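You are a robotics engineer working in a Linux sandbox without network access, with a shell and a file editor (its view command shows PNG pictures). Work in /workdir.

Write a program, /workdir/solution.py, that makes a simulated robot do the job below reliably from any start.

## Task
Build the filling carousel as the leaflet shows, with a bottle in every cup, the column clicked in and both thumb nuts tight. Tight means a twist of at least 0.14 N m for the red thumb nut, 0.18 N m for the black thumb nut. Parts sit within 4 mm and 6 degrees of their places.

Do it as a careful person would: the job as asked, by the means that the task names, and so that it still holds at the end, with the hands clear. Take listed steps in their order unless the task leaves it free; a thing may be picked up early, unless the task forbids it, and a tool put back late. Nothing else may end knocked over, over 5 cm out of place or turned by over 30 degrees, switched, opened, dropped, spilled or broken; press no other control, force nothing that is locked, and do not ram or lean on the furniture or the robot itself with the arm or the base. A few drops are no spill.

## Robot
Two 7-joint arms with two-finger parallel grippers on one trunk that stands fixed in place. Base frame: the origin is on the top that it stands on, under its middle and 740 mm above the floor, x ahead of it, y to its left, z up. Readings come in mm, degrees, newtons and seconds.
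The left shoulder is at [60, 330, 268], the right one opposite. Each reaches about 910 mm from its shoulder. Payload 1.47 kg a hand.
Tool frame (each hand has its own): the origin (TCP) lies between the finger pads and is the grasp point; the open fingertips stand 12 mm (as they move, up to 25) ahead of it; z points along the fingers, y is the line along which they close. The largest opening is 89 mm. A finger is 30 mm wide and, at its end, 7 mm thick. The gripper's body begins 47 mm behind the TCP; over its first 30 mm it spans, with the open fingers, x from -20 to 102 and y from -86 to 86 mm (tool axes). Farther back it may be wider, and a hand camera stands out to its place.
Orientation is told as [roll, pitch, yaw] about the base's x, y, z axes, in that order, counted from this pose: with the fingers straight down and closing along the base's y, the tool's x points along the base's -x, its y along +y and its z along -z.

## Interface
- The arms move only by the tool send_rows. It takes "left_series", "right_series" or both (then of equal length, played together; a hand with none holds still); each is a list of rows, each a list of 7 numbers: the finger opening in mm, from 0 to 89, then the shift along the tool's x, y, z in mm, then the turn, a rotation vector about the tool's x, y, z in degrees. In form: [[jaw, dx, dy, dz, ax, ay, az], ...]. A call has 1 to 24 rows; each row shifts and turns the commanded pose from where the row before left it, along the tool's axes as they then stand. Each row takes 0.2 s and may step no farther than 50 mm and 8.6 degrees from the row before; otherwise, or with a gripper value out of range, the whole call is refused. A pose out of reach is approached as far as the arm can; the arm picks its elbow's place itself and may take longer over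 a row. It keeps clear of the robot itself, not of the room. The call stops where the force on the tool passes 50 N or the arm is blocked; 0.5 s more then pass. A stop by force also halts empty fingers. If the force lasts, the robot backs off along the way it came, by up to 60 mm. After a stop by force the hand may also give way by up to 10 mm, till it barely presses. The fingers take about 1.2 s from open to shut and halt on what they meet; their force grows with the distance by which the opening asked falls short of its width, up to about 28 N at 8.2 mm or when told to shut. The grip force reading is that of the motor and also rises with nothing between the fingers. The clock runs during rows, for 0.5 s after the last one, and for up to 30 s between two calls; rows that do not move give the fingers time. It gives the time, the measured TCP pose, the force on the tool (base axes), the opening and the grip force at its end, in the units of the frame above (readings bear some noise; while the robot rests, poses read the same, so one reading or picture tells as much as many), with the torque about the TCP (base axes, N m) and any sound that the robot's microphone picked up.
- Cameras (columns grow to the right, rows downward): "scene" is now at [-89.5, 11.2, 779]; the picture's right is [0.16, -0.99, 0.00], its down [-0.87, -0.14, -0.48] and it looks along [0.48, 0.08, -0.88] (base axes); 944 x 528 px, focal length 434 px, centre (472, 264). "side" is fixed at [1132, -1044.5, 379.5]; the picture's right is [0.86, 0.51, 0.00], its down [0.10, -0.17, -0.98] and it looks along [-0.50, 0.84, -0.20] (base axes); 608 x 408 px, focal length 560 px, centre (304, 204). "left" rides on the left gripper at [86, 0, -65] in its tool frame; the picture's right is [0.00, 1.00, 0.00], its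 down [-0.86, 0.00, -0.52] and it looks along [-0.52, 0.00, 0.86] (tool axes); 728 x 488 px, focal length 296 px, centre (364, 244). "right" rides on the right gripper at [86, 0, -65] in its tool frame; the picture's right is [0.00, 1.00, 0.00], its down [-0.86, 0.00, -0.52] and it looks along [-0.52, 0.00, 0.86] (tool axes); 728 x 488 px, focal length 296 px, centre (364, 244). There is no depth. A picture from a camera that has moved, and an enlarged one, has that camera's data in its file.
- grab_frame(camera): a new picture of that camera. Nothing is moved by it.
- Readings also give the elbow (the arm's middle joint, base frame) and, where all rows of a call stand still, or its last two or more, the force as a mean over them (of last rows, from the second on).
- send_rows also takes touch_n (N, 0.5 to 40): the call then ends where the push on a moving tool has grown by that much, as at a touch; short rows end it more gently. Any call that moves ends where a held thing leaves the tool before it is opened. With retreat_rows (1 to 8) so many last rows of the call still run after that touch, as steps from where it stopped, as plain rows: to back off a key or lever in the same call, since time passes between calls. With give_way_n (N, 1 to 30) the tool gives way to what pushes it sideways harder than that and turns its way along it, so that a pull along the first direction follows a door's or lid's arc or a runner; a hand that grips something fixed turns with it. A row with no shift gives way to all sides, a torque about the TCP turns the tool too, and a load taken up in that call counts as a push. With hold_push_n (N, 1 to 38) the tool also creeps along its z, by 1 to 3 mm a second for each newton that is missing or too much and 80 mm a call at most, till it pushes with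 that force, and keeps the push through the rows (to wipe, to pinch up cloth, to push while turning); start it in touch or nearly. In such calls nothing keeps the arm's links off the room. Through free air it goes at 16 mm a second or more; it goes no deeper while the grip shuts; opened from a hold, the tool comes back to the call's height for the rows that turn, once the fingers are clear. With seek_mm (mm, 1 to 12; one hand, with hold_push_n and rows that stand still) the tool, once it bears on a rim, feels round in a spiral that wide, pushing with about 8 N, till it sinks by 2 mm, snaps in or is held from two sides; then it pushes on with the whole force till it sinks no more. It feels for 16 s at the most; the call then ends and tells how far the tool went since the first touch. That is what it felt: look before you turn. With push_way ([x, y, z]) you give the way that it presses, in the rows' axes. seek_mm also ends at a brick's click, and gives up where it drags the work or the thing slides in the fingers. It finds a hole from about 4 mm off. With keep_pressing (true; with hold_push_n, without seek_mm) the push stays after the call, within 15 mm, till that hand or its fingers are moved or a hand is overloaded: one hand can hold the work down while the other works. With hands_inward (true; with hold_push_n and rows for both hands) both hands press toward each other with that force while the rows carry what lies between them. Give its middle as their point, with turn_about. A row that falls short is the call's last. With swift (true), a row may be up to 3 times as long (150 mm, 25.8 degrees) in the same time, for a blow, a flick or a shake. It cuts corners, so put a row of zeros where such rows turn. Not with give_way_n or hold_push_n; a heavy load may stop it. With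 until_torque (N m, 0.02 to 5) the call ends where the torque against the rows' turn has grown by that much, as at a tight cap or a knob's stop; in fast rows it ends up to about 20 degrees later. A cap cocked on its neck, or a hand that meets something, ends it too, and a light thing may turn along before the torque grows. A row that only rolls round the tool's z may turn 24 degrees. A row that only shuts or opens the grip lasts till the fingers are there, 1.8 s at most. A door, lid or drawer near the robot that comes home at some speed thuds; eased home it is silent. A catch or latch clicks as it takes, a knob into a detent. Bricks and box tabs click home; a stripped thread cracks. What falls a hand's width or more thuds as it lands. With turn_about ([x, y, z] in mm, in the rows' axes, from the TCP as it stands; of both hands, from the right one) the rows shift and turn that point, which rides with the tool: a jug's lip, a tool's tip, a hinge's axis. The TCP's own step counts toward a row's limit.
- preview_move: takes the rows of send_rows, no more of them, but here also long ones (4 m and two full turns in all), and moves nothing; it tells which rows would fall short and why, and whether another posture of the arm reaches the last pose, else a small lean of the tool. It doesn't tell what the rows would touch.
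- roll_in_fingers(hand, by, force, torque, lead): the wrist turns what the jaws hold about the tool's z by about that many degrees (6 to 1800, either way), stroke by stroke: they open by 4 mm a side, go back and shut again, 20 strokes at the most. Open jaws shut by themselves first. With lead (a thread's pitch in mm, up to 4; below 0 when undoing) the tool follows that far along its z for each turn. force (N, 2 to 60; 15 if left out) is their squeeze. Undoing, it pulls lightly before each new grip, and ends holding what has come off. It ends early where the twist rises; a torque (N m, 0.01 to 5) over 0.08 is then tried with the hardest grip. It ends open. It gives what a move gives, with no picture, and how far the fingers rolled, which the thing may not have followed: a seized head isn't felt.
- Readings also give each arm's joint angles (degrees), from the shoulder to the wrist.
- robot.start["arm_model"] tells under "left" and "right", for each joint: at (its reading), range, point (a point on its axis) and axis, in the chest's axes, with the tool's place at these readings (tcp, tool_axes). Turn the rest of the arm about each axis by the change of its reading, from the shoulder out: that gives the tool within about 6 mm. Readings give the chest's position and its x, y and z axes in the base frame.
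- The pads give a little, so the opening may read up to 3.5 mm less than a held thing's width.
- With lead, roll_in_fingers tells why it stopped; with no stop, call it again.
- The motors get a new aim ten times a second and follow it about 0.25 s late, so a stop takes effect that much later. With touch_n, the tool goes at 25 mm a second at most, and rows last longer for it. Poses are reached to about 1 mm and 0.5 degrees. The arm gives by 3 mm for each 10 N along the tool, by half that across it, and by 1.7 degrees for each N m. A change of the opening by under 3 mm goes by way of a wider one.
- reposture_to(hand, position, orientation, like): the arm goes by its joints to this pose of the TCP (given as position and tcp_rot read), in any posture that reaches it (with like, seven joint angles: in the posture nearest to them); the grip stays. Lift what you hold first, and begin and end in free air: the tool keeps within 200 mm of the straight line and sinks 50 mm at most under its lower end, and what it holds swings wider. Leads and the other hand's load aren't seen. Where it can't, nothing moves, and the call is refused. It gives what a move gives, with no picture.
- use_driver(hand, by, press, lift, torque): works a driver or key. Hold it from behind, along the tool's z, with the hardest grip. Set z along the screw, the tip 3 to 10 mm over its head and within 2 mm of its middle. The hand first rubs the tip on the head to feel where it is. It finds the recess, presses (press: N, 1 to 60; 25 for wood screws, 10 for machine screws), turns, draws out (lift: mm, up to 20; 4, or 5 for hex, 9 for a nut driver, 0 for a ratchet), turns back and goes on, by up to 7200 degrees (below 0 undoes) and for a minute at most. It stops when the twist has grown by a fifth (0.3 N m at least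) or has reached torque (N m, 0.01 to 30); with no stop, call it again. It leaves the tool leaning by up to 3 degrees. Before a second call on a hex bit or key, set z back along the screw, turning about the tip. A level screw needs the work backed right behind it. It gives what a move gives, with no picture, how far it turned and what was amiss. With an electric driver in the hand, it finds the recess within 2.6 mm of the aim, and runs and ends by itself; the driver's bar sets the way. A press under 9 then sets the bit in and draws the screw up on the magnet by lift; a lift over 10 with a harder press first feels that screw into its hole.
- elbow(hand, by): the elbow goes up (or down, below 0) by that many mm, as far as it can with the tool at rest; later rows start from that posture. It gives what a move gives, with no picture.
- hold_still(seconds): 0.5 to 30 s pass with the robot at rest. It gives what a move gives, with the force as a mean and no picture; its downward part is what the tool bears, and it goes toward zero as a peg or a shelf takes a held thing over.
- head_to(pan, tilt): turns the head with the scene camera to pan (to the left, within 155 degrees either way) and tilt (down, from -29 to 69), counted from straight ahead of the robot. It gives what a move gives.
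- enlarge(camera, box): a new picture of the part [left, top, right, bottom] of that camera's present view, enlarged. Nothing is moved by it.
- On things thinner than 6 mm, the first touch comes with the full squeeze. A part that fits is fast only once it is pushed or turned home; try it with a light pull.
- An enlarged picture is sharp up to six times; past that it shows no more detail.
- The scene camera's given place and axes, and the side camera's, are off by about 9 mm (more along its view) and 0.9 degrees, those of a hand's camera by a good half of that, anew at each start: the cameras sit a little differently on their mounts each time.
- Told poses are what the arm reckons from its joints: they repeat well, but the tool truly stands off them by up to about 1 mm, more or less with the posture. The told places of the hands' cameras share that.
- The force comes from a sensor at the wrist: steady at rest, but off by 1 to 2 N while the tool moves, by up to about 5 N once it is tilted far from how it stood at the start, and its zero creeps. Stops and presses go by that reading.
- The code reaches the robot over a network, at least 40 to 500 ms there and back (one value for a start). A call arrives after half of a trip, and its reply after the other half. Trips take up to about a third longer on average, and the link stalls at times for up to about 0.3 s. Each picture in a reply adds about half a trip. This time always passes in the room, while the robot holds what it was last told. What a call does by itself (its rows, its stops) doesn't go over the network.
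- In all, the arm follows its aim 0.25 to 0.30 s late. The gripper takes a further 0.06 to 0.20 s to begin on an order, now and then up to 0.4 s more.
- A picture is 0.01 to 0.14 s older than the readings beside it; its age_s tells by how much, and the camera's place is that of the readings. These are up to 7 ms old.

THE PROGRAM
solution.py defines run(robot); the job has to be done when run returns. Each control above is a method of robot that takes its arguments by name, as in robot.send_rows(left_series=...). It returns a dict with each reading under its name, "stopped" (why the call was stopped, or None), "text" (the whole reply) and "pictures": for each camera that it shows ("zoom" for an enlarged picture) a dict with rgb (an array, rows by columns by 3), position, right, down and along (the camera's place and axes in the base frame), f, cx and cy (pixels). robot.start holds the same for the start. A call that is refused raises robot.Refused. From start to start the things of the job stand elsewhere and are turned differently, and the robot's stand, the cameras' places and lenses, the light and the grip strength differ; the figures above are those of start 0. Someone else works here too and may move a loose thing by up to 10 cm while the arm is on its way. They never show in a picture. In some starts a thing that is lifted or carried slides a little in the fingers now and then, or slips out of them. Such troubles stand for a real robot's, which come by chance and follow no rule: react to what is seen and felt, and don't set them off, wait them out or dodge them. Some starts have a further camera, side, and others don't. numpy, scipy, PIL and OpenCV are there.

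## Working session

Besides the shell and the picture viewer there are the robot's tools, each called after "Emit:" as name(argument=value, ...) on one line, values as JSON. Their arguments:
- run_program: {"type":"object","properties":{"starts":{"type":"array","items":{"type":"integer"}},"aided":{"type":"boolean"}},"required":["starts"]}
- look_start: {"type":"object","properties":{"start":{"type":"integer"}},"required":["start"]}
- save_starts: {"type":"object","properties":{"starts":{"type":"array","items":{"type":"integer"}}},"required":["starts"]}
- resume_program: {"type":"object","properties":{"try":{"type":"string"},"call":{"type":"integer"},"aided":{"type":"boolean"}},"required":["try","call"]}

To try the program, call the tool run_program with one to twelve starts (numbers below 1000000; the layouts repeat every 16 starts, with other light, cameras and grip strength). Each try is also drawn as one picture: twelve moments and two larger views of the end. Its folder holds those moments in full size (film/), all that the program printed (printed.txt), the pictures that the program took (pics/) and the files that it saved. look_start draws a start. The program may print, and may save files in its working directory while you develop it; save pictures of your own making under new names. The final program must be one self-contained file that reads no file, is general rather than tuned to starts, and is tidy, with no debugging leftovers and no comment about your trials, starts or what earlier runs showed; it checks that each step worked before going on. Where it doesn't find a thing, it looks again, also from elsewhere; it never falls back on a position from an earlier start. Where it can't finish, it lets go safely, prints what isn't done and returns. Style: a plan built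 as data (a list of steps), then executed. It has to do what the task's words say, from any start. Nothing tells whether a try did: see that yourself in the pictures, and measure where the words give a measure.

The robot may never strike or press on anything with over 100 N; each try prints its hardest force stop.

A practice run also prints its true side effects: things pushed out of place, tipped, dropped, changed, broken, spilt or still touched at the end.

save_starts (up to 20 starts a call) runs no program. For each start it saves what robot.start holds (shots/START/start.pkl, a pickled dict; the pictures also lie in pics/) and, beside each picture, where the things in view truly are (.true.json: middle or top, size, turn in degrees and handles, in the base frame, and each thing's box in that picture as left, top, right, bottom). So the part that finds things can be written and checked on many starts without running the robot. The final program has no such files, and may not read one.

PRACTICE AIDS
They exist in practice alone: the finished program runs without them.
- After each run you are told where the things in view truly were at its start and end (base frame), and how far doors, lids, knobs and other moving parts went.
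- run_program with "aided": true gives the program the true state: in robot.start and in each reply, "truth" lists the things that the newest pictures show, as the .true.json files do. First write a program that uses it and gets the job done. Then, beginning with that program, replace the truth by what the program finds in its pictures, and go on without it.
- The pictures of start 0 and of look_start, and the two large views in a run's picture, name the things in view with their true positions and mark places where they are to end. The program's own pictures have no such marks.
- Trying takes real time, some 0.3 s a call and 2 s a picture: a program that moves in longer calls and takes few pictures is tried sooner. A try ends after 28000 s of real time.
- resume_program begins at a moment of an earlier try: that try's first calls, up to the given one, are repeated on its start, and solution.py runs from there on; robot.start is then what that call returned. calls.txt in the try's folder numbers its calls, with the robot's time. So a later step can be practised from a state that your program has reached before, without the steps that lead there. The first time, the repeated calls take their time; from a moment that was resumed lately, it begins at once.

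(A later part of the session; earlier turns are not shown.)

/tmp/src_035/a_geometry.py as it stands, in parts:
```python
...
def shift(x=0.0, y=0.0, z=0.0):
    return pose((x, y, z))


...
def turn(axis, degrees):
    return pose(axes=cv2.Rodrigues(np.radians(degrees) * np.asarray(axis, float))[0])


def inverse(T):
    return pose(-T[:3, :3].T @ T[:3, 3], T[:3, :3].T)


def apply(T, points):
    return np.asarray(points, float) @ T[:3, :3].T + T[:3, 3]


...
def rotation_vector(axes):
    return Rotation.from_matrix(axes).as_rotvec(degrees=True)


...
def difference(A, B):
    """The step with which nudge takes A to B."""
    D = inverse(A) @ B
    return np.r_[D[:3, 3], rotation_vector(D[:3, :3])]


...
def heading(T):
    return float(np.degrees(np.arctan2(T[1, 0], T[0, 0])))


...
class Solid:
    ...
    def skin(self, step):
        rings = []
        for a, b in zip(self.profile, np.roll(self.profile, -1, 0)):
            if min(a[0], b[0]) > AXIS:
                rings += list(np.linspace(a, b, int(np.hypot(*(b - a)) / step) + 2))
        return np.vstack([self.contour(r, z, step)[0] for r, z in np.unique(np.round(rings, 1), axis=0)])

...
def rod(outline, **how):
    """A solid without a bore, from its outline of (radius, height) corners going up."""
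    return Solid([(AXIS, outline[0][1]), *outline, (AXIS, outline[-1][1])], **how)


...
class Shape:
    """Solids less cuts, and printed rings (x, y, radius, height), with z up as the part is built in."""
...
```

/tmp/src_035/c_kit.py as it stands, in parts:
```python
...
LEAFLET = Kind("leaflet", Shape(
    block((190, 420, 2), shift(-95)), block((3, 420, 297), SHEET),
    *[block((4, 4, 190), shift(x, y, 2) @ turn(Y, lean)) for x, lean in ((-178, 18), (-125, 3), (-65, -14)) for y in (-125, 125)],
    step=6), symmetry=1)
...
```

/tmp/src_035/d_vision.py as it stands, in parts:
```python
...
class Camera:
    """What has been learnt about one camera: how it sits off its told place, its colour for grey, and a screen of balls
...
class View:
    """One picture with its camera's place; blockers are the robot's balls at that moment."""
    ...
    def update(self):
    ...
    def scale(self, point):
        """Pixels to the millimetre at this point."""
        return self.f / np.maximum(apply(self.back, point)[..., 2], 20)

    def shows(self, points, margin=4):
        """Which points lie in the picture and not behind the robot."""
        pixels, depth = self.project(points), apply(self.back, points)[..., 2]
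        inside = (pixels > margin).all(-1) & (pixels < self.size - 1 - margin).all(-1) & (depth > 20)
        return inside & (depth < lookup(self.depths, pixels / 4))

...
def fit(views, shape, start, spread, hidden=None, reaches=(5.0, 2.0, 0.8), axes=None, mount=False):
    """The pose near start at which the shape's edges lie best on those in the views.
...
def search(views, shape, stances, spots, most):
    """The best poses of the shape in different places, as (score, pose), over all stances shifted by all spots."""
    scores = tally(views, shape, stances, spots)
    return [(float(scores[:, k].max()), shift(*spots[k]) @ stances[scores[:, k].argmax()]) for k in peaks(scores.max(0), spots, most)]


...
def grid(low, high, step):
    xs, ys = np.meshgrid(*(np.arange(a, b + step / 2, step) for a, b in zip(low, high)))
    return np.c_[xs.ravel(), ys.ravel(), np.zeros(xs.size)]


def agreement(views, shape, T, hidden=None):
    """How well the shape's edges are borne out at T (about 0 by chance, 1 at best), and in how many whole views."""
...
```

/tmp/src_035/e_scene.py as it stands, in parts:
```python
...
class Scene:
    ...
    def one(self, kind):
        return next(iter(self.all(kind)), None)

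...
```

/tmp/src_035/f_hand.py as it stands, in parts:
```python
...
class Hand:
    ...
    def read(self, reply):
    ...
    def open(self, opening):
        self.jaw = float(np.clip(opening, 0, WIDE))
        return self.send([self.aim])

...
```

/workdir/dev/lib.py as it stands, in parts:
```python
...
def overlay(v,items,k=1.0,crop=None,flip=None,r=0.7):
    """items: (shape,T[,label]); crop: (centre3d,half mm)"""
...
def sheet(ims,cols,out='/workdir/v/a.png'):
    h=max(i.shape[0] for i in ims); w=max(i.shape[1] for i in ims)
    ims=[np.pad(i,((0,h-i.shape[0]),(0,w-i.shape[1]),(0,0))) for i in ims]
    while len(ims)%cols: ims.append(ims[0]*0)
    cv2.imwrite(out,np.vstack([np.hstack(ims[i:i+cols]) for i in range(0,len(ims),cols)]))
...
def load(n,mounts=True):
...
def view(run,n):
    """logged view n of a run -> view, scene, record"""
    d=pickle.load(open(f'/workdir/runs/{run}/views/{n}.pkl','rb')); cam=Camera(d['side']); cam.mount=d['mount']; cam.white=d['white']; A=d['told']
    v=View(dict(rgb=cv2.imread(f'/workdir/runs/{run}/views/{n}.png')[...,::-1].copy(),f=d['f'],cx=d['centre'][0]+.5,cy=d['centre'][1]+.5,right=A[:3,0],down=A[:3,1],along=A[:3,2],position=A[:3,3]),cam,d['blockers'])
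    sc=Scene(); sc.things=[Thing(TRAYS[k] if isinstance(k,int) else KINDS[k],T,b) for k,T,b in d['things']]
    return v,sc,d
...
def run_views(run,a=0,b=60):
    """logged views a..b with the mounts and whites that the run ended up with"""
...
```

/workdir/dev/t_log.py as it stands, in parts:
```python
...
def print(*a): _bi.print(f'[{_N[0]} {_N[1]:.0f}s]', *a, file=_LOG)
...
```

```bash
cd /workdir; sed -n 145,160p src/c_kit.py; cat > /tmp/lf2.py <<'EOF'
exec(open('/workdir/dev/lib.py').read())
run='026_start31'
vs=run_views(run,0,60); _,sc,d=view(run,max(v.n for v in vs)+0)
ns=sorted(int(os.path.basename(f)[:-4]) for f in glob.glob(f'/workdir/runs/{run}/views/*.pkl'))
_,sc,_=view(run,ns[-1]); T=sc.one(LEAFLET).pose
P=apply(T,LEAFLET.shape.skin[::5])
best=sorted(vs,key=lambda v:-v.shows(P).mean())[:6]
print([(v.n,v.eye.round(),round(v.shows(P).mean(),2)) for v in best])
sheet([overlay(v,[(LEAFLET.shape,T)],k=0.8) for v in best],2)
EOF
OMP_NUM_THREADS=1 python3 /tmp/lf2.py
```

```text
                (Grip(6, 18, 52),), "purple", tilts=(0, 180), tips=((60, 0), (75, 8), (75, 18)))

LID = Kind("lid", Shape(rod([(21.6, 0), (22.8, 1.5), (22.8, 6), (26, 6), (26, 9), (7, 9), (7, 25)])),
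           (Grip(10, 25, 14), Grip(5, 10, 52)), "teal", tilts=(0, 180, 140), tips=((55, 0), (75, 15)))

SHEET = shift(-1, 0, 2) @ turn(Y, -30)
SHEET_BALLS = placed(SHEET, np.vstack([balls((0, -196, z), (0, 196, z), 10, 12) for z in np.linspace(14, 283, 23)]))
LEAFLET = Kind("leaflet", Shape(
    block((190, 420, 2), shift(-95)), block((3, 420, 297), SHEET),
    *[block((4, 4, 190), shift(x, y, 2) @ turn(Y, lean)) for x, lean in ((-178, 18), (-125, 3), (-65, -14)) for y in (-125, 125)],
    step=6), symmetry=1)


def tray(bore, *fittings):
    """A tray with blocks (length, width, top, x, y) on its floor; the first has a bore of this radius."""
    pan = Solid([(AXIS, 0), (8, 0), (8, 11.6), (5.4, 11.6), (5.4, 4), (AXIS, 4)], half=(152, 112))
[(46, array([ 334., -534.,  366.]), np.float64(0.53)), (20, array([330., 537., 365.]), np.float64(0.51)), (17, array([416., 401., 364.]), np.float64(0.47)), (26, array([526.,   2., 305.]), np.float64(0.47)), (52, array([525.,   5., 305.]), np.float64(0.46)), (13, array([606., 380., 365.]), np.float64(0.45))]
```

View /workdir/v/a.png

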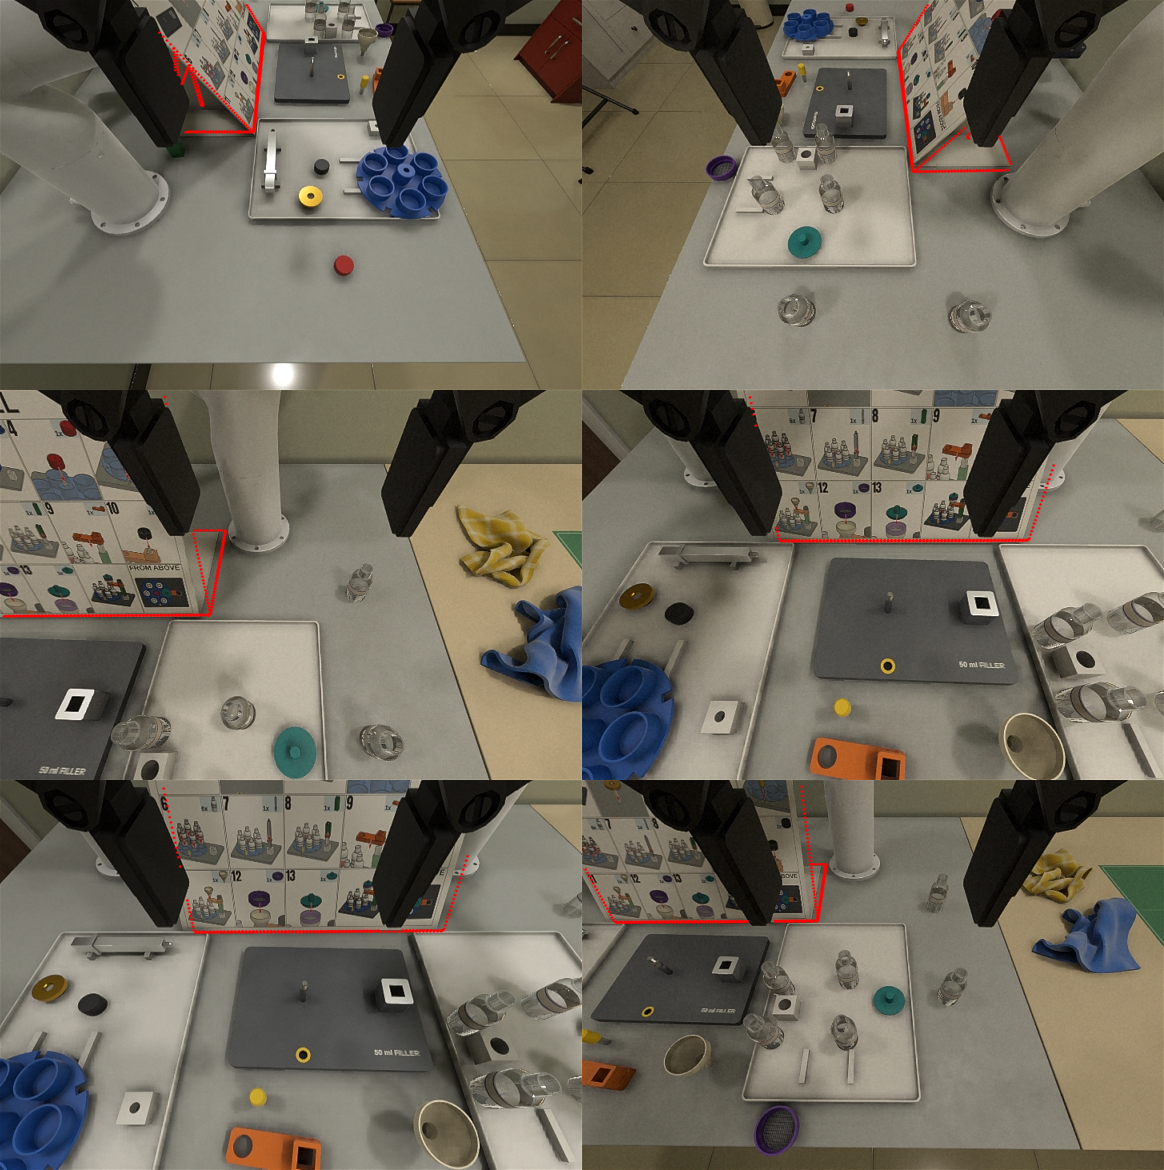

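```bash
cd /workdir; grep -n "^def \|^class " src/a_geometry.py; grep -n "def rod" -A12 src/a_geometry.py; grep -n "class Shape" -A25 src/a_geometry.py; sed -n 1,60p src/c_kit.py; cat > /tmp/ft.py <<'EOF'
exec(open('/workdir/dev/lib.py').read())
vs=run_views('026_start31',0,60)
for v in vs: v.blockers=v.blockers[(np.hypot(v.blockers[:,0]-60,np.abs(v.blockers[:,1])-330)>20)]; v.update()
ims=[]
for y in(-330,330):
    b=sorted(vs,key=lambda v:-v.shows(np.array([[60,y,0.],[120,y,0],[60,y+60,0],[60,y-60,0]])).mean()*v.scale(np.array([60,y,0.])))[:3]
    ims+=[overlay(v,[(Shape(rod([(63,0),(63,10)]),step=4),shift(60,y,0))],crop=((60,y,20),110,380)) for v in b]
for n in (1,33,128):
    s=pickle.load(open(f'/workdir/shots/{n}/start.pkl','rb')); v=View(s['pictures']['scene'],Camera('scene'))
    for y in(330,-330): ims.append(overlay(v,[(Shape(rod([(63,0),(63,10)]),step=4),shift(60,y,0))],crop=((60,y,20),130,380)))
sheet(ims,4)
EOF
OMP_NUM_THREADS=1 python3 /tmp/ft.py
```

```text
18:def pose(at=(0, 0, 0), axes=None):
26:def shift(x=0.0, y=0.0, z=0.0):
30:def raised(T, by):
34:def backed(T, by):
38:def turn(axis, degrees):
42:def inverse(T):
46:def apply(T, points):
50:def unit(v):
54:def rotation_vector(axes):
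58:def nudge(T, step):
63:def difference(A, B):
69:def gap(A, B):
73:def angle(u, v):
77:def heading(T):
81:def wrap(degrees, period=360.0):
85:def least_turn(u, v):
90:def between(A, B, share):
94:def chain(start, goals, step, swing):
110:class Solid:
203:def rod(outline, **how):
208:def block(size, at, round_by=0.0, **how):
214:class Shape:
203:def rod(outline, **how):
204-    """A solid without a bore, from its outline of (radius, height) corners going up."""
205-    return Solid([(AXIS, outline[0][1]), *outline, (AXIS, outline[-1][1])], **how)
206-
207-
208-def block(size, at, round_by=0.0, **how):
209-    """A box of this size; at is the frame of the middle of its bottom."""
210-    half = np.array(size[:2]) / 2 - round_by
211-    return rod([(round_by, 0), (round_by, size[2])], frame=at, half=half, **how)
212-
213-
214-class Shape:
215-    """Solids less cuts, and printed rings (x, y, radius, height), with z up as the part is built in."""
214:class Shape:
215-    """Solids less cuts, and printed rings (x, y, radius, height), with z up as the part is built in."""
216-
217-    def __init__(self, *solids, marks=(), step=1.5):
218-        self.solids, self.marks, self.step = solids, marks, step
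219-        corners = np.vstack([s.corners() for s in solids if not s.cut])
220-        self.low, self.high = corners.min(0), corners.max(0)
221-        self.middle = (self.low + self.high) / 2
222-        self.radius = float(np.linalg.norm(self.high - self.low) / 2)
223-        lines = [line for s in solids for line in s.creases(step)]
224-        lines += [rod([(r, 0), (r, 1)], frame=shift(x, y)).contour(r, z, min(step, 1.5)) for x, y, r, z in marks]
225-        self.lines = self.on_skin(lines)
226-        skin = np.vstack([s.skin(4 * step) for s in solids if not s.cut])
227-        self.skin = skin[np.unique(np.round(skin / (2 * step)), axis=0, return_index=True)[1]]
228-
229-    def distance(self, points):
230-        d = np.min([s.distance(points) for s in self.solids if not s.cut], axis=0)
231-        for s in self.solids:
232-            if s.cut:
233-                d = np.maximum(d, -s.distance(points))
234-        return d
235-
236-    def stray(self, A, B):
237-        """How far the shape's skin moves at most between two poses."""
238-        return float(np.linalg.norm(apply(B - A, self.skin), axis=1).max())
239-


# ---------------------------------------------------------------- the kit

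PLAY = 3.5


@dataclass(frozen=True)
class Grip:
    """A stretch of a part's z axis, from low to high, that the jaws can take across this width, from so many sides
    (0 for any) counted from the phase. A grip over the corners may give, as the part turns in the jaws.
    The open fingers leave play on either side; with much of it they straddle an arm's post."""
    low: float
    high: float
    width: float
    sides: int = 0
    x: float = 0.0
    phase: float = 0.0
    give: float = 0.0
    play: float = PLAY

    @property
    def opening(self):
        return self.width + 2 * self.play


@dataclass(eq=False)
class Kind:
    """symmetry: how often the part looks the same in one turn about z, 0 for a round one.
    tilts: the turns about y, or (x, y), with which it can lie, the usual one first.
    tips: further tilts, each with a height, from which it falls more upright when it is let go.
    props: the heights of the rails and posts on which it may lie."""
    name: str
    shape: Shape
    grips: tuple = ()
    colour: str = None
    symmetry: int = 0
    tilts: tuple = (0,)
    tips: tuple = ()
    props: tuple = ()
    two_ended: bool = False
    count: int = 1

    def rank(self, grip):
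        """A cost for taking another grip than the first."""
        return 2 * (grip != self.grips[0]) + grip.give / 2

    def stance(self, tilt):
        """The part at this tilt on a floor at height 0, with its middle over the origin."""
        T = turn(X, tilt[0]) @ turn(Y, tilt[1]) if isinstance(tilt, tuple) else turn(Y, tilt)
        return shift(*-apply(T, self.shape.middle)[:2], -apply(T, self.shape.skin)[:, 2].min()) @ T

    def rests(self):
        return [self.stance(tilt) for tilt in self.tilts]

    def landings(self):
        """The poses in which the part may be let go, the most upright first."""
        tipping = [raised(self.stance(tilt), height) for tilt, height in self.tips]
        return sorted(self.rests() + tipping, key=lambda T: -round(T[2, 2], 3))
```

View /workdir/v/a.png

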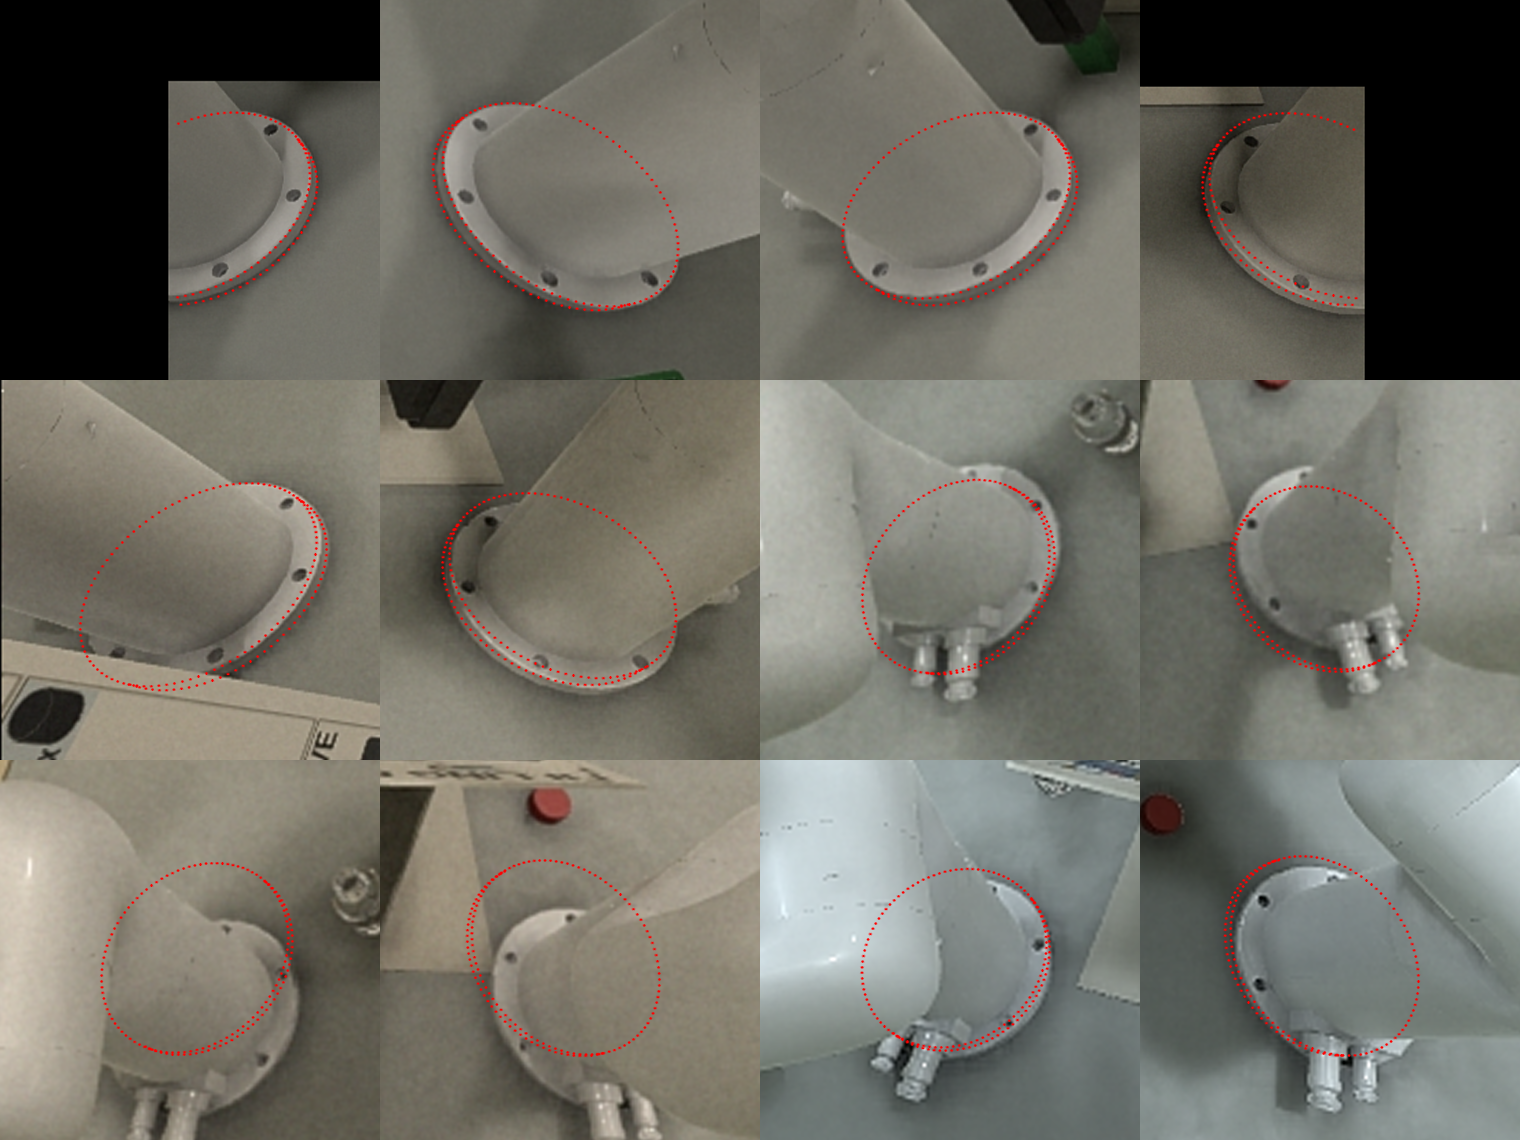

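```bash
cd /workdir; cat > /tmp/ft2.py <<'EOF'
exec(open('/workdir/dev/lib.py').read())
R1,H1=float(sys.argv[1]),float(sys.argv[2])
FEET=Shape(*[rod([(63,0),(63,8),(R1,8),(R1,H1)],frame=shift(60,y)) for y in(-330,330)],step=4)
def head_view(picture):
    views=[View(picture,Camera('scene'))]
    found=search(views,FEET,[turn(Z,yaw) for yaw in np.arange(-3,3.1,0.75)],grid((-54,-45),(54,45),3),3)
    best=None
    for _,T in found:
        T=fit(views,FEET,T,(8,8,12,0.5,0.5,1),reaches=(10,6,3,2))
        a=agreement(views,FEET,T)[0]
        if best is None or a>best[0]: best=a,T
    a,T=best; v=views[0]
    v.camera.mount=difference(v.told,inverse(T)@v.told); v.update()
    return views,a,T
ns=sorted((int(n) for n in os.listdir('/workdir/shots')),key=lambda n:(n%16,n)); res={}
for n in ns:
    s=pickle.load(open(f'/workdir/shots/{n}/start.pkl','rb')); t=time.process_time()
    views,a,F=head_view(s['pictures']['scene'])
    stances=[turn(Z, yaw) for yaw in np.arange(-6, 6.1, 1.5)]
    _,T=search(views, LEAFLET.shape, stances, grid((200, -170), (330, 170), 4), 1)[0]
    T=fit(views, LEAFLET.shape, T, (20, 20, 0.5, 0.3, 0.3, 5), reaches=(10, 5, 3))
    res.setdefault(n%16,[]).append([*T[:2,3],heading(T)])
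    if len(sys.argv)>3: print(n%16,n,'feet',round(a,2),F[:3,3].round(),rotation_vector(F[:3,:3]).round(1),'leaf',T[:2,3].round(1),round(heading(T),1),round(agreement(views,LEAFLET.shape,T)[0],2),round(time.process_time()-t,1),flush=True)
dev=np.vstack([np.array(r)-np.median(r,0) for r in res.values()])
print(R1,H1,'std',dev.std(0),'max',np.abs(dev).max(0)); print({k:np.median(r,0).round(1).tolist() for k,r in res.items()})
EOF
export OMP_NUM_THREADS=1; python3 /tmp/ft2.py 47 120 v > /tmp/o1 & python3 /tmp/ft2.py 47 60; wait; cat /tmp/o1
```

```text
47.0 60.0 std [3.36 3.36 0.51] max [20.83 22.78  3.31]
{0: [259.8, 38.0, 0.0], 1: [265.5, -58.6, 1.2], 2: [259.6, 37.4, 0.1], 3: [256.0, 17.4, 0.4], 4: [259.7, 38.3, -0.0], 5: [255.6, 34.6, 0.1], 6: [259.7, 38.1, 0.1], 7: [260.1, 37.6, -0.0], 8: [259.7, -12.4, 0.0], 9: [260.0, 37.8, 0.1], 10: [265.2, -59.0, 1.2], 11: [254.1, 27.9, -0.2], 12: [265.1, -59.0, 1.2], 13: [253.7, 4.2, -0.8], 14: [260.1, -12.0, 0.1], 15: [255.7, 40.6, 0.9]}
0 0 feet 0.4 [-10.  -1.  12.] [ 0.5  0.9 -0.4] leaf [259.6  38.7] -0.0 0.54 0.9
0 112 feet 0.37 [11.  8.  1.] [-0.1 -0.3 -0.7] leaf [259.9  37.6] 0.0 0.52 0.6
0 128 feet 0.39 [-6. -6.  5.] [0.4 0.6 0.1] leaf [260.   38.2] -0.0 0.59 0.5
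0 144 feet 0.4 [ 1. -4. -0.] [-0.2  0.5  0.8] leaf [260.3  38.4] -0.1 0.56 0.5
0 160 feet 0.44 [ 10.   5. -10.] [-0.3  0.4  0.2] leaf [260.   37.7] 0.0 0.56 0.6
0 176 feet 0.25 [-9. -7. -2.] [-0.1 -0.2 -1.5] leaf [264.9  49.5] 1.4 0.49 0.5
1 1 feet 0.35 [11. -6.  5.] [ 0.1 -0.4  0.3] leaf [265.8 -58.6] 1.3 0.49 0.5
1 33 feet 0.38 [-34. -13.  -4.] [0.1 0.5 0.5] leaf [264.6 -58. ] 1.3 0.56 0.6
1 113 feet 0.36 [ 6. -1.  6.] [ 0.5 -0.2  0.1] leaf [265.5 -58.8] 1.2 0.55 0.6
1 129 feet 0.36 [ 1. -3.  2.] [ 0.1  0.2 -1.3] leaf [265.7 -58.5] 1.2 0.53 0.7
1 145 feet 0.38 [ 6. -0.  8.] [-0.3  0.2 -0.9] leaf [265.6 -58.4] 1.2 0.56 0.6
1 161 feet 0.38 [-12.   6.   7.] [-0.5  0.3  0.5] leaf [265.3 -59.4] 1.2 0.55 0.6
1 177 feet 0.35 [-0.  6.  2.] [-0.   0.3  0.2] leaf [265.9 -59.1] 1.3 0.55 0.6
2 2 feet 0.41 [ -9.  20. -10.] [-0.1 -0.1  0.2] leaf [259.5  36.5] 0.0 0.55 0.6
2 114 feet 0.41 [-17.   2.   3.] [ 0.1  0.8 -0.9] leaf [259.6  37.2] 0.1 0.56 0.6
2 130 feet 0.41 [-12.   6.  -6.] [-0.1  0.4  0.1] leaf [259.3  37.8] 0.0 0.55 0.6
2 146 feet 0.4 [ 2. 16. -9.] [0.2 0.1 0.1] leaf [259.9  37.5] 0.0 0.56 0.6
2 162 feet 0.39 [-5.  7. -8.] [0.4 0.5 0.1] leaf [259.6  36.8] 0.2 0.53 0.5
2 178 feet 0.38 [5. 3. 7.] [-0.2  0.   0.7] leaf [260.   38.4] 0.1 0.5 0.6
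3 3 feet 0.39 [-7.  3.  6.] [0.  0.5 0. ] leaf [256.1  17.7] 0.5 0.53 0.5
3 115 feet 0.39 [1. 2. 1.] [-0.   0.4  1.1] leaf [256.   17.8] 0.2 0.57 0.6
3 131 feet 0.38 [ 2.  2. -3.] [-0.1 -0.3  0.3] leaf [256.   16.7] 0.4 0.58 0.6
3 147 feet 0.37 [-7. -2.  6.] [-0.1  0.3  0.5] leaf [255.9  17.5] 0.4 0.54 0.6
3 163 feet 0.31 [15. -6. 15.] [-0.  -0.3 -0.3] leaf [256.2  19.2] 0.2 0.52 0.5
3 179 feet 0.35 [-15. -10.   3.] [-0.1 -0.1  0.9] leaf [264.4  15.3] -0.5 0.5 0.5
4 4 feet 0.43 [ 7.  4. -1.] [ 0.   0.2 -0.8] leaf [259.7  38.1] -0.1 0.57 0.5
4 100 feet 0.4 [-5. -4. 11.] [-0.3  0.9 -0.6] leaf [259.9  38.5] 0.1 0.52 0.6
4 116 feet 0.45 [-11.  -2.   2.] [-0.3  0.4  0.4] leaf [259.8  37.5] 0.0 0.59 0.6
4 132 feet 0.41 [ 22. -10.   3.] [-0.3 -0.   0.8] leaf [260.3  38.8] -0.0 0.56 0.6
4 148 feet 0.36 [  4. -10.  -5.] [-0.2  0.3 -0.3] leaf [259.8  37.5] 0.1 0.54 0.5
4 164 feet 0.45 [ 8. -3. -9.] [-0.5  0.4  0.3] leaf [260.1  38.4] -0.1 0.54 0.5
5 5 feet 0.35 [  3. -13.   2.] [-0.3  0.5  0.8] leaf [255.8  34.3] 0.1 0.51 0.5
5 101 feet 0.34 [-3.  8.  4.] [ 0.3  0.2 -0.3] leaf [255.6  34.1] 0.3 0.51 0.5
5 117 feet 0.36 [ 6. 18. -2.] [ 0.1 -0.1  0.1] leaf [255.1  34.6] 0.0 0.52 0.5
5 133 feet 0.4 [ 10. -10.   8.] [-0.2 -0.2  0.1] leaf [256.   34.5] 0.1 0.55 0.5
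5 149 feet 0.38 [-10.  -1.   6.] [ 0.2  0.7 -1. ] leaf [255.2  33.7] 0.1 0.55 0.6
5 165 feet 0.34 [24.  2. -2.] [ 0.2 -0.3  0. ] leaf [256.1  34.7] 0.0 0.56 0.5
6 6 feet 0.41 [-1.  9. -9.] [0.1 0.4 0.1] leaf [260.   38.1] 0.0 0.56 0.5
6 102 feet 0.29 [ -3. -11.  -0.] [ 0.2  0.3 -0.5] leaf [259.9  37.8] 0.0 0.55 0.5
6 118 feet 0.42 [ 9.  8. -1.] [0.2 0.2 0.2] leaf [260.2  38.2] 0.0 0.57 0.6
6 134 feet 0.37 [ 6. -1.  3.] [-0.3 -0.   0.5] leaf [259.6  37.6] 0.1 0.56 0.6
6 150 feet 0.42 [-11.  -6.   6.] [-0.4  0.7 -0.2] leaf [259.3  37.8] 0.1 0.55 0.5
6 166 feet 0.38 [14.  4.  1.] [0.3 0.4 0.9] leaf [260.   38.2] 0.1 0.53 0.7
7 7 feet 0.42 [ 1. -1. -3.] [-0.  -0.1 -0.7] leaf [259.7  37.5] 0.1 0.57 0.6
7 103 feet 0.34 [ 2. -9.  7.] [-0.4  0.1 -0.9] leaf [257.9  40.2] 0.1 0.48 0.6
7 119 feet 0.39 [-1.  7.  5.] [ 0.3  0.2 -0.5] leaf [260.2  37.7] 0.0 0.54 0.5
7 135 feet 0.31 [-17. -11.  -2.] [-0.5  0.7  0.8] leaf [264.1  36.9] -0.3 0.48 0.5
7 151 feet 0.39 [ 5.  2. -8.] [ 0.  -0.4  0.1] leaf [260.2  37.2] 0.0 0.51 0.5
7 167 feet 0.39 [11.  1. -6.] [0.4 0.  0.8] leaf [259.9  38.3] -0.0 0.51 0.5
8 8 feet 0.35 [10.  5. -2.] [ 0.2 -0.3 -0. ] leaf [261.2 -20.6] -0.3 0.45 0.5
8 104 feet 0.4 [-13.   5.   5.] [-0.1  0.4  0.4] leaf [259.9 -12.4] 0.0 0.55 0.5
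8 120 feet 0.33 [-5.  5.  1.] [ 0.4  0.5 -0.5] leaf [259.6 -11.1] -0.1 0.53 0.5
8 136 feet 0.35 [ -3.  14. -13.] [0.  0.4 0.3] leaf [259.9 -12.8] 0.1 0.58 0.5
8 152 feet 0.38 [-4. -2. -1.] [-0.1  0.6  0.5] leaf [260.1 -12.2] 0.1 0.57 0.6
8 168 feet 0.34 [ 7.  6. -0.] [ 0.1  0.3 -0.2] leaf [259.7 -11.1] -0.0 0.5 0.5
9 9 feet 0.37 [-5.  9. -7.] [-0.   0.3 -0.2] leaf [259.8  37. ] 0.1 0.57 0.5
9 105 feet 0.36 [16. -2. -3.] [-0.1 -0.4  0.7] leaf [267.9  34.2] -1.4 0.49 0.5
9 121 feet 0.4 [11.  2. 14.] [ 0.2  0.  -0.3] leaf [259.9  38.1] -0.0 0.58 0.5
9 137 feet 0.42 [ 3. -4.  2.] [-0.  -0.2  0.1] leaf [259.8  37.7] 0.0 0.56 0.5
9 153 feet 0.38 [-1.  4.  5.] [ 0.1  0.2 -0.1] leaf [260.4  37.5] 0.1 0.55 0.5
9 169 feet 0.4 [-13. -10.  -6.] [-0.1  1.1  0.5] leaf [259.8  38.5] -0.0 0.57 0.5
10 10 feet 0.36 [  1.  -1. -12.] [0. 0. 1.] leaf [269.1 -52.7] 0.4 0.5 0.5
10 106 feet 0.36 [-4.  0.  9.] [-0.2  0.3 -0.4] leaf [264.7 -59.5] 1.1 0.55 0.6
10 122 feet 0.39 [-5.  6. -8.] [0.1 0.3 0.5] leaf [265.3 -58.3] 1.2 0.53 0.5
10 138 feet 0.37 [-0. -4. -2.] [ 0.2  0.  -0.1] leaf [265.4 -58. ] 1.1 0.51 0.5
10 154 feet 0.38 [4. 7. 7.] [-0.2 -0.6  0.1] leaf [266.  -60.2] 1.3 0.53 0.5
10 170 feet 0.35 [-12. -10.   3.] [-0.3  0.6  0.6] leaf [265.3 -58.9] 1.2 0.54 0.5
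11 11 feet 0.39 [-7. -6. -3.] [-0.3  0.9  1.4] leaf [254.5  27.5] -0.2 0.52 0.5
11 107 feet 0.36 [ -4. -11.   5.] [ 0.2 -0.1 -0.9] leaf [254.   26.7] -0.3 0.53 0.5
11 123 feet 0.37 [ -0. -12.   2.] [ 0.3  0.6 -0.5] leaf [254.   27.1] -0.2 0.57 0.5
11 139 feet 0.37 [10. -5. -4.] [ 0.3  0.4 -0.5] leaf [254.   28.2] -0.4 0.54 0.6
11 155 feet 0.37 [  8. -14.   5.] [ 0.1  0.2 -0.2] leaf [254.6  27.8] -0.3 0.53 0.6
11 171 feet 0.37 [  5. -10.  -1.] [-0.2  0.5 -0.4] leaf [254.4  27.8] -0.4 0.51 0.6
12 12 feet 0.35 [-16.  -6.  -9.] [-0.2  0.1 -0.5] leaf [264.9 -58.8] 1.2 0.52 0.5
12 108 feet 0.34 [-10.  10. -12.] [-0.3  0.4  0. ] leaf [264.8 -59.6] 1.2 0.53 0.5
12 124 feet 0.31 [-8. -2.  7.] [ 0.3  0.3 -0. ] leaf [265.3 -58.8] 1.2 0.54 0.5
12 140 feet 0.38 [-9. -4. 12.] [-0.4 -0.2  1.4] leaf [266.3 -54.3] 0.8 0.5 0.6
12 156 feet 0.41 [16.  4. 10.] [-0.1  0.1 -0.2] leaf [266.  -58.9] 1.3 0.57 0.6
12 172 feet 0.31 [ 6. -3.  0.] [-0.3  0.1 -2.2] leaf [259.5 -49.9] 2.3 0.49 0.6
13 13 feet 0.34 [-3. 13.  4.] [0.1 0.  0.4] leaf [253.7   3.4] -0.7 0.55 0.6
13 109 feet 0.35 [-16.  -1.  11.] [-0.2 -0.1 -0.6] leaf [253.4   4.8] -0.7 0.61 0.7
13 125 feet 0.36 [  6. -17. -12.] [-0.2  0.2 -0.1] leaf [253.3   5. ] -0.8 0.56 0.5
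13 141 feet 0.32 [ 8.  6. -1.] [-0.   0.1  0.4] leaf [253.8   3.9] -0.7 0.57 0.5
13 157 feet 0.34 [-17. -21.  13.] [0.1 0.5 0.1] leaf [253.4   4.6] -0.8 0.55 0.6
13 173 feet 0.31 [ -3. -17.   3.] [-0.2  0.1  0.8] leaf [253.6   5.1] -0.8 0.52 0.7
14 14 feet 0.31 [13.  1. -2.] [0.1 0.1 1.1] leaf [260.2 -11.5] 0.1 0.5 0.5
14 110 feet 0.39 [-7.  8.  5.] [-0.3 -0.2 -0.5] leaf [260.  -13.5] 0.1 0.62 0.5
14 126 feet 0.4 [8. 5. 4.] [-0.5  0.1  0.2] leaf [260.  -11.6] -0.0 0.59 0.6
14 142 feet 0.35 [-4. -9. 10.] [-0.1 -0.1  0.5] leaf [259.4 -11.1] -0.0 0.6 0.6
14 158 feet 0.43 [-16.  15.   2.] [-0.4  0.  -0.4] leaf [259.6 -12.9] 0.1 0.59 0.5
14 174 feet 0.37 [-1.  3. -1.] [0.2 0.2 0.7] leaf [260.1 -11.7] 0.2 0.54 0.5
15 15 feet 0.41 [15.  9. -5.] [ 0.4 -0.   0.3] leaf [257.6  37.6] 0.7 0.58 0.5
15 111 feet 0.42 [-18. -13.  14.] [-0.4  0.3 -0.7] leaf [256.9  37.9] 0.6 0.56 0.6
15 127 feet 0.27 [18. 13. 11.] [ 0.  -0.2 -1.8] leaf [263.9  41.1] 1.8 0.49 0.5
15 143 feet 0.46 [-2. -2. 13.] [0.1 0.  0.2] leaf [257.5  38.1] 0.5 0.55 0.6
15 159 feet 0.32 [  8. -20.  -8.] [-0.1 -0.1  0.6] leaf [263.5  38.1] -0.0 0.48 0.6
15 175 feet 0.35 [-19. -11.  -5.] [-0.2  0.4  0.4] leaf [254.4  42.2] 0.2 0.51 0.7
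47.0 120.0 std [1.79 2.05 0.31] max [ 8.31 11.25  1.44]
{0: [260.0, 38.3, -0.0], 1: [265.6, -58.6, 1.2], 2: [259.6, 37.3, 0.0], 3: [256.1, 17.6, 0.3], 4: [259.9, 38.2, -0.0], 5: [255.7, 34.4, 0.1], 6: [260.0, 38.0, 0.1], 7: [260.0, 37.6, 0.0], 8: [259.9, -12.3, -0.0], 9: [259.9, 37.6, 0.0], 10: [265.3, -58.6, 1.2], 11: [254.2, 27.7, -0.3], 12: [265.1, -58.8, 1.2], 13: [253.5, 4.7, -0.8], 14: [260.0, -11.7, 0.1], 15: [257.6, 38.1, 0.6]}
```

```bash
cd /workdir; cat > /tmp/ft3.py <<'EOF'
exec(open('/workdir/dev/lib.py').read())
R1,H1,NP=float(sys.argv[1]),float(sys.argv[2]),int(sys.argv[3])
FEET=Shape(*[rod([(63,0),(63,8),(R1,8),(R1,H1)],frame=shift(60,y)) for y in(-330,330)],step=4)
def head_view(picture):
    views=[View(picture,Camera('scene'))]
    poses=[]
    for z in (-16,-8,0,8,16):
        for _,T in search(views,FEET,[shift(z=z)@turn(Z,yaw) for yaw in np.arange(-3,3.1,0.5)],grid((-54,-45),(54,45),3),NP):
            poses.append(fit(views,FEET,T,(8,8,8,0.6,0.6,1),reaches=(6,4,2,2)))
    T=max(poses,key=lambda T:agreement(views,FEET,T)[0]); a=agreement(views,FEET,T)[0]; v=views[0]
    v.camera.mount=difference(v.told,inverse(T)@v.told); v.update()
    return views,a,T
ns=sorted((int(n) for n in os.listdir('/workdir/shots')),key=lambda n:(n%16,n)); res={}; A=[]
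for n in ns:
    s=pickle.load(open(f'/workdir/shots/{n}/start.pkl','rb')); t=time.process_time()
    views,a,F=head_view(s['pictures']['scene'])
    stances=[turn(Z, yaw) for yaw in np.arange(-6, 6.1, 1.5)]
    _,T=search(views, LEAFLET.shape, stances, grid((200, -170), (330, 170), 4), 1)[0]
    T=fit(views, LEAFLET.shape, T, (20, 20, 0.5, 0.3, 0.3, 5), reaches=(10, 5, 3))
    res.setdefault(n%16,[]).append([*T[:2,3],heading(T),n,a,agreement(views,LEAFLET.shape,T)[0]])
dev=np.vstack([np.array(r)-np.r_[np.median(r,0)[:3],0,0,0] for r in res.values()])
print(R1,H1,'std',dev.std(0)[:3],'max',np.abs(dev).max(0)[:3],'min score',dev[:,4:].min(0),round(time.process_time()-t,1)); print(dev[np.abs(dev[:,:2]).max(1)>2])
EOF
export OMP_NUM_THREADS=1; python3 /tmp/ft3.py 47 120 1 > /tmp/o1 & python3 /tmp/ft3.py 45.5 150 1; wait; cat /tmp/o1
```

```text
45.5 150.0 std [2.13 2.07 0.56] max [15.18 12.99  3.6 ] min score [0.28 0.32] 1.6
[[  5.34   7.03   3.19 163.     0.29   0.36]
 [ 12.84  10.73   3.6  165.     0.33   0.35]
 [ -0.12   2.73  -0.04   6.     0.41   0.57]
 [ 15.18 -12.99   1.96 103.     0.39   0.32]
 [ -0.38   2.67   0.07 119.     0.38   0.54]
 [ -0.16   2.01   0.03 167.     0.37   0.51]
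 [  4.6    5.52   1.96 127.     0.31   0.44]]
47.0 120.0 std [1.02 0.83 0.23] max [8.39 5.14 2.06] min score [0.29 0.41] 1.4
[[  0.11   2.11  -0.18 163.     0.31   0.52]
 [  1.09   2.23  -0.48 140.     0.41   0.54]
 [  8.39  -1.18   0.38 172.     0.34   0.41]
 [  4.58   5.14   2.06 127.     0.31   0.43]]
```

```bash
cd /workdir; cat > /tmp/ft4.py <<'EOF'
exec(open('/workdir/dev/lib.py').read())
def feet(p): return Shape(*[rod([(p['R'],0),(p['R'],p['h']),(p['r0'],p['h']),(p['r1'],60),(p['r2'],120)],frame=shift(60,y)) for y in(-330,330)],step=4)
p=dict(R=63,h=8,r0=47,r1=47,r2=47); F=feet(p); data=[]
for n in range(100,132):
    s=pickle.load(open(f'/workdir/shots/{n}/start.pkl','rb')); views=[View(s['pictures']['scene'],Camera('scene'))]
    poses=[fit(views,F,search(views,F,[shift(z=z)@turn(Z,yaw) for yaw in np.arange(-3,3.1,0.5)],grid((-54,-45),(54,45),3),1)[0][1],(8,8,8,0.6,0.6,1),reaches=(6,4,2,2)) for z in(-8,0,8)]
    data.append((views,max(poses,key=lambda T:agreement(views,F,T)[0])))
def score(p):
    F=feet(p); return np.mean([agreement(v,F,fit(v,F,T,(8,8,8,.6,.6,1),reaches=(2,2)))[0] for v,T in data])
best=score(p); print(best)
for st in (2,1,1):
  for k in p:
    for d in (st,-st):
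        while True:
            q={**p,k:p[k]+d}; s=score(q)
            if s>best+0.001: p,best=q,s
            else: break
  print(p,best,flush=True)
EOF
export OMP_NUM_THREADS=1; python3 /tmp/ft4.py
```

```text
0.36950304401962586
{'R': 61, 'h': 6, 'r0': 47, 'r1': 47, 'r2': 47} 0.37714958218712397
{'R': 61, 'h': 5, 'r0': 47, 'r1': 47, 'r2': 47} 0.3785154095329603
{'R': 61, 'h': 5, 'r0': 47, 'r1': 47, 'r2': 47} 0.3785154095329603
```

```bash
cd /workdir; cat > /tmp/ft5.py <<'EOF'
exec(open('/workdir/dev/lib.py').read())
R,h,H1=map(float,sys.argv[1:4])
FEET=Shape(*[rod([(R,0),(R,h),(47,h),(47,H1)],frame=shift(60,y)) for y in(-330,330)],step=4)
def sightings(picture):
    views=[View(picture,Camera('scene'))]
    for z in (-16,-8,0,8,16):
        views[0].camera.mount=np.zeros(6); views[0].update()
        for _,T in search(views,FEET,[shift(z=z)@turn(Z,yaw) for yaw in np.arange(-3,3.1,0.5)],grid((-54,-45),(54,45),3),1):
            T=fit(views,FEET,T,(8,8,8,0.6,0.6,1),reaches=(6,4,2,2)); a=agreement(views,FEET,T)[0]
            views[0].camera.mount=difference(views[0].told,inverse(T)@views[0].told); views[0].update()
            for _,T in search(views, LEAFLET.shape, [turn(Z, yaw) for yaw in np.arange(-6, 6.1, 1.5)], grid((200, -170), (330, 170), 4), 1):
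                T=fit(views, LEAFLET.shape, T, (20, 20, 0.5, 0.3, 0.3, 5), reaches=(10, 5, 3))
                yield a,agreement(views,LEAFLET.shape,T)[0],T
ns=sorted((int(n) for n in os.listdir('/workdir/shots')),key=lambda n:(n%16,n)); res={}; A=[]
for n in ns:
    s=pickle.load(open(f'/workdir/shots/{n}/start.pkl','rb')); t=time.process_time()
    a,b,T=max(sightings(s['pictures']['scene']),key=lambda r:r[0]+r[1])
    res.setdefault(n%16,[]).append([*T[:2,3],heading(T),n,a,b])
dev=np.vstack([np.array(r)-np.r_[np.median(r,0)[:3],0,0,0] for r in res.values()])
print(sys.argv[1:],'std',dev.std(0)[:3],'max',np.abs(dev).max(0)[:3],'min score',dev[:,4:].min(0),round(time.process_time()-t,1)); print(dev[np.abs(dev[:,:2]).max(1)>2]); print({k:np.median(r,0)[:3].round(1).tolist() for k,r in res.items()})
EOF
export OMP_NUM_THREADS=1; python3 /tmp/ft5.py 63 8 120 > /tmp/o1 & python3 /tmp/ft5.py 62 6 100; wait; cat /tmp/o1
```

```text
['62', '6', '100'] std [0.62 0.79 0.22] max [4.96 5.35 2.  ] min score [0.32 0.44] 2.7
[[  4.96   5.35   2.   127.     0.33   0.44]]
{0: [259.7, 37.8, 0.1], 1: [265.4, -58.7, 1.3], 2: [259.5, 37.6, 0.1], 3: [255.8, 17.2, 0.4], 4: [259.6, 38.1, 0.0], 5: [255.5, 34.3, 0.1], 6: [259.8, 37.7, 0.1], 7: [259.7, 37.4, 0.0], 8: [259.6, -12.1, 0.1], 9: [259.6, 37.5, 0.1], 10: [265.1, -58.7, 1.2], 11: [254.1, 27.5, -0.2], 12: [265.0, -58.9, 1.2], 13: [253.3, 4.6, -0.7], 14: [259.9, -11.9, 0.1], 15: [257.4, 37.9, 0.7]}
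['63', '8', '120'] std [0.57 0.83 0.23] max [4.62 5.21 2.09] min score [0.29 0.43] 2.8
[[  0.13   2.08  -0.17 163.     0.31   0.52]
 [  1.38   2.08  -0.45 140.     0.41   0.54]
 [  4.62   5.21   2.09 127.     0.31   0.43]]
{0: [259.9, 38.0, 0.0], 1: [265.7, -58.5, 1.2], 2: [259.7, 37.4, 0.0], 3: [256.0, 17.6, 0.4], 4: [259.9, 38.2, 0.0], 5: [255.7, 34.5, 0.1], 6: [260.0, 38.0, 0.1], 7: [260.1, 37.7, -0.0], 8: [259.9, -12.2, 0.1], 9: [259.9, 37.8, 0.1], 10: [265.4, -59.3, 1.2], 11: [254.3, 27.7, -0.3], 12: [265.4, -58.7, 1.2], 13: [253.5, 4.7, -0.8], 14: [260.0, -11.7, 0.1], 15: [257.4, 38.2, 0.7]}
```

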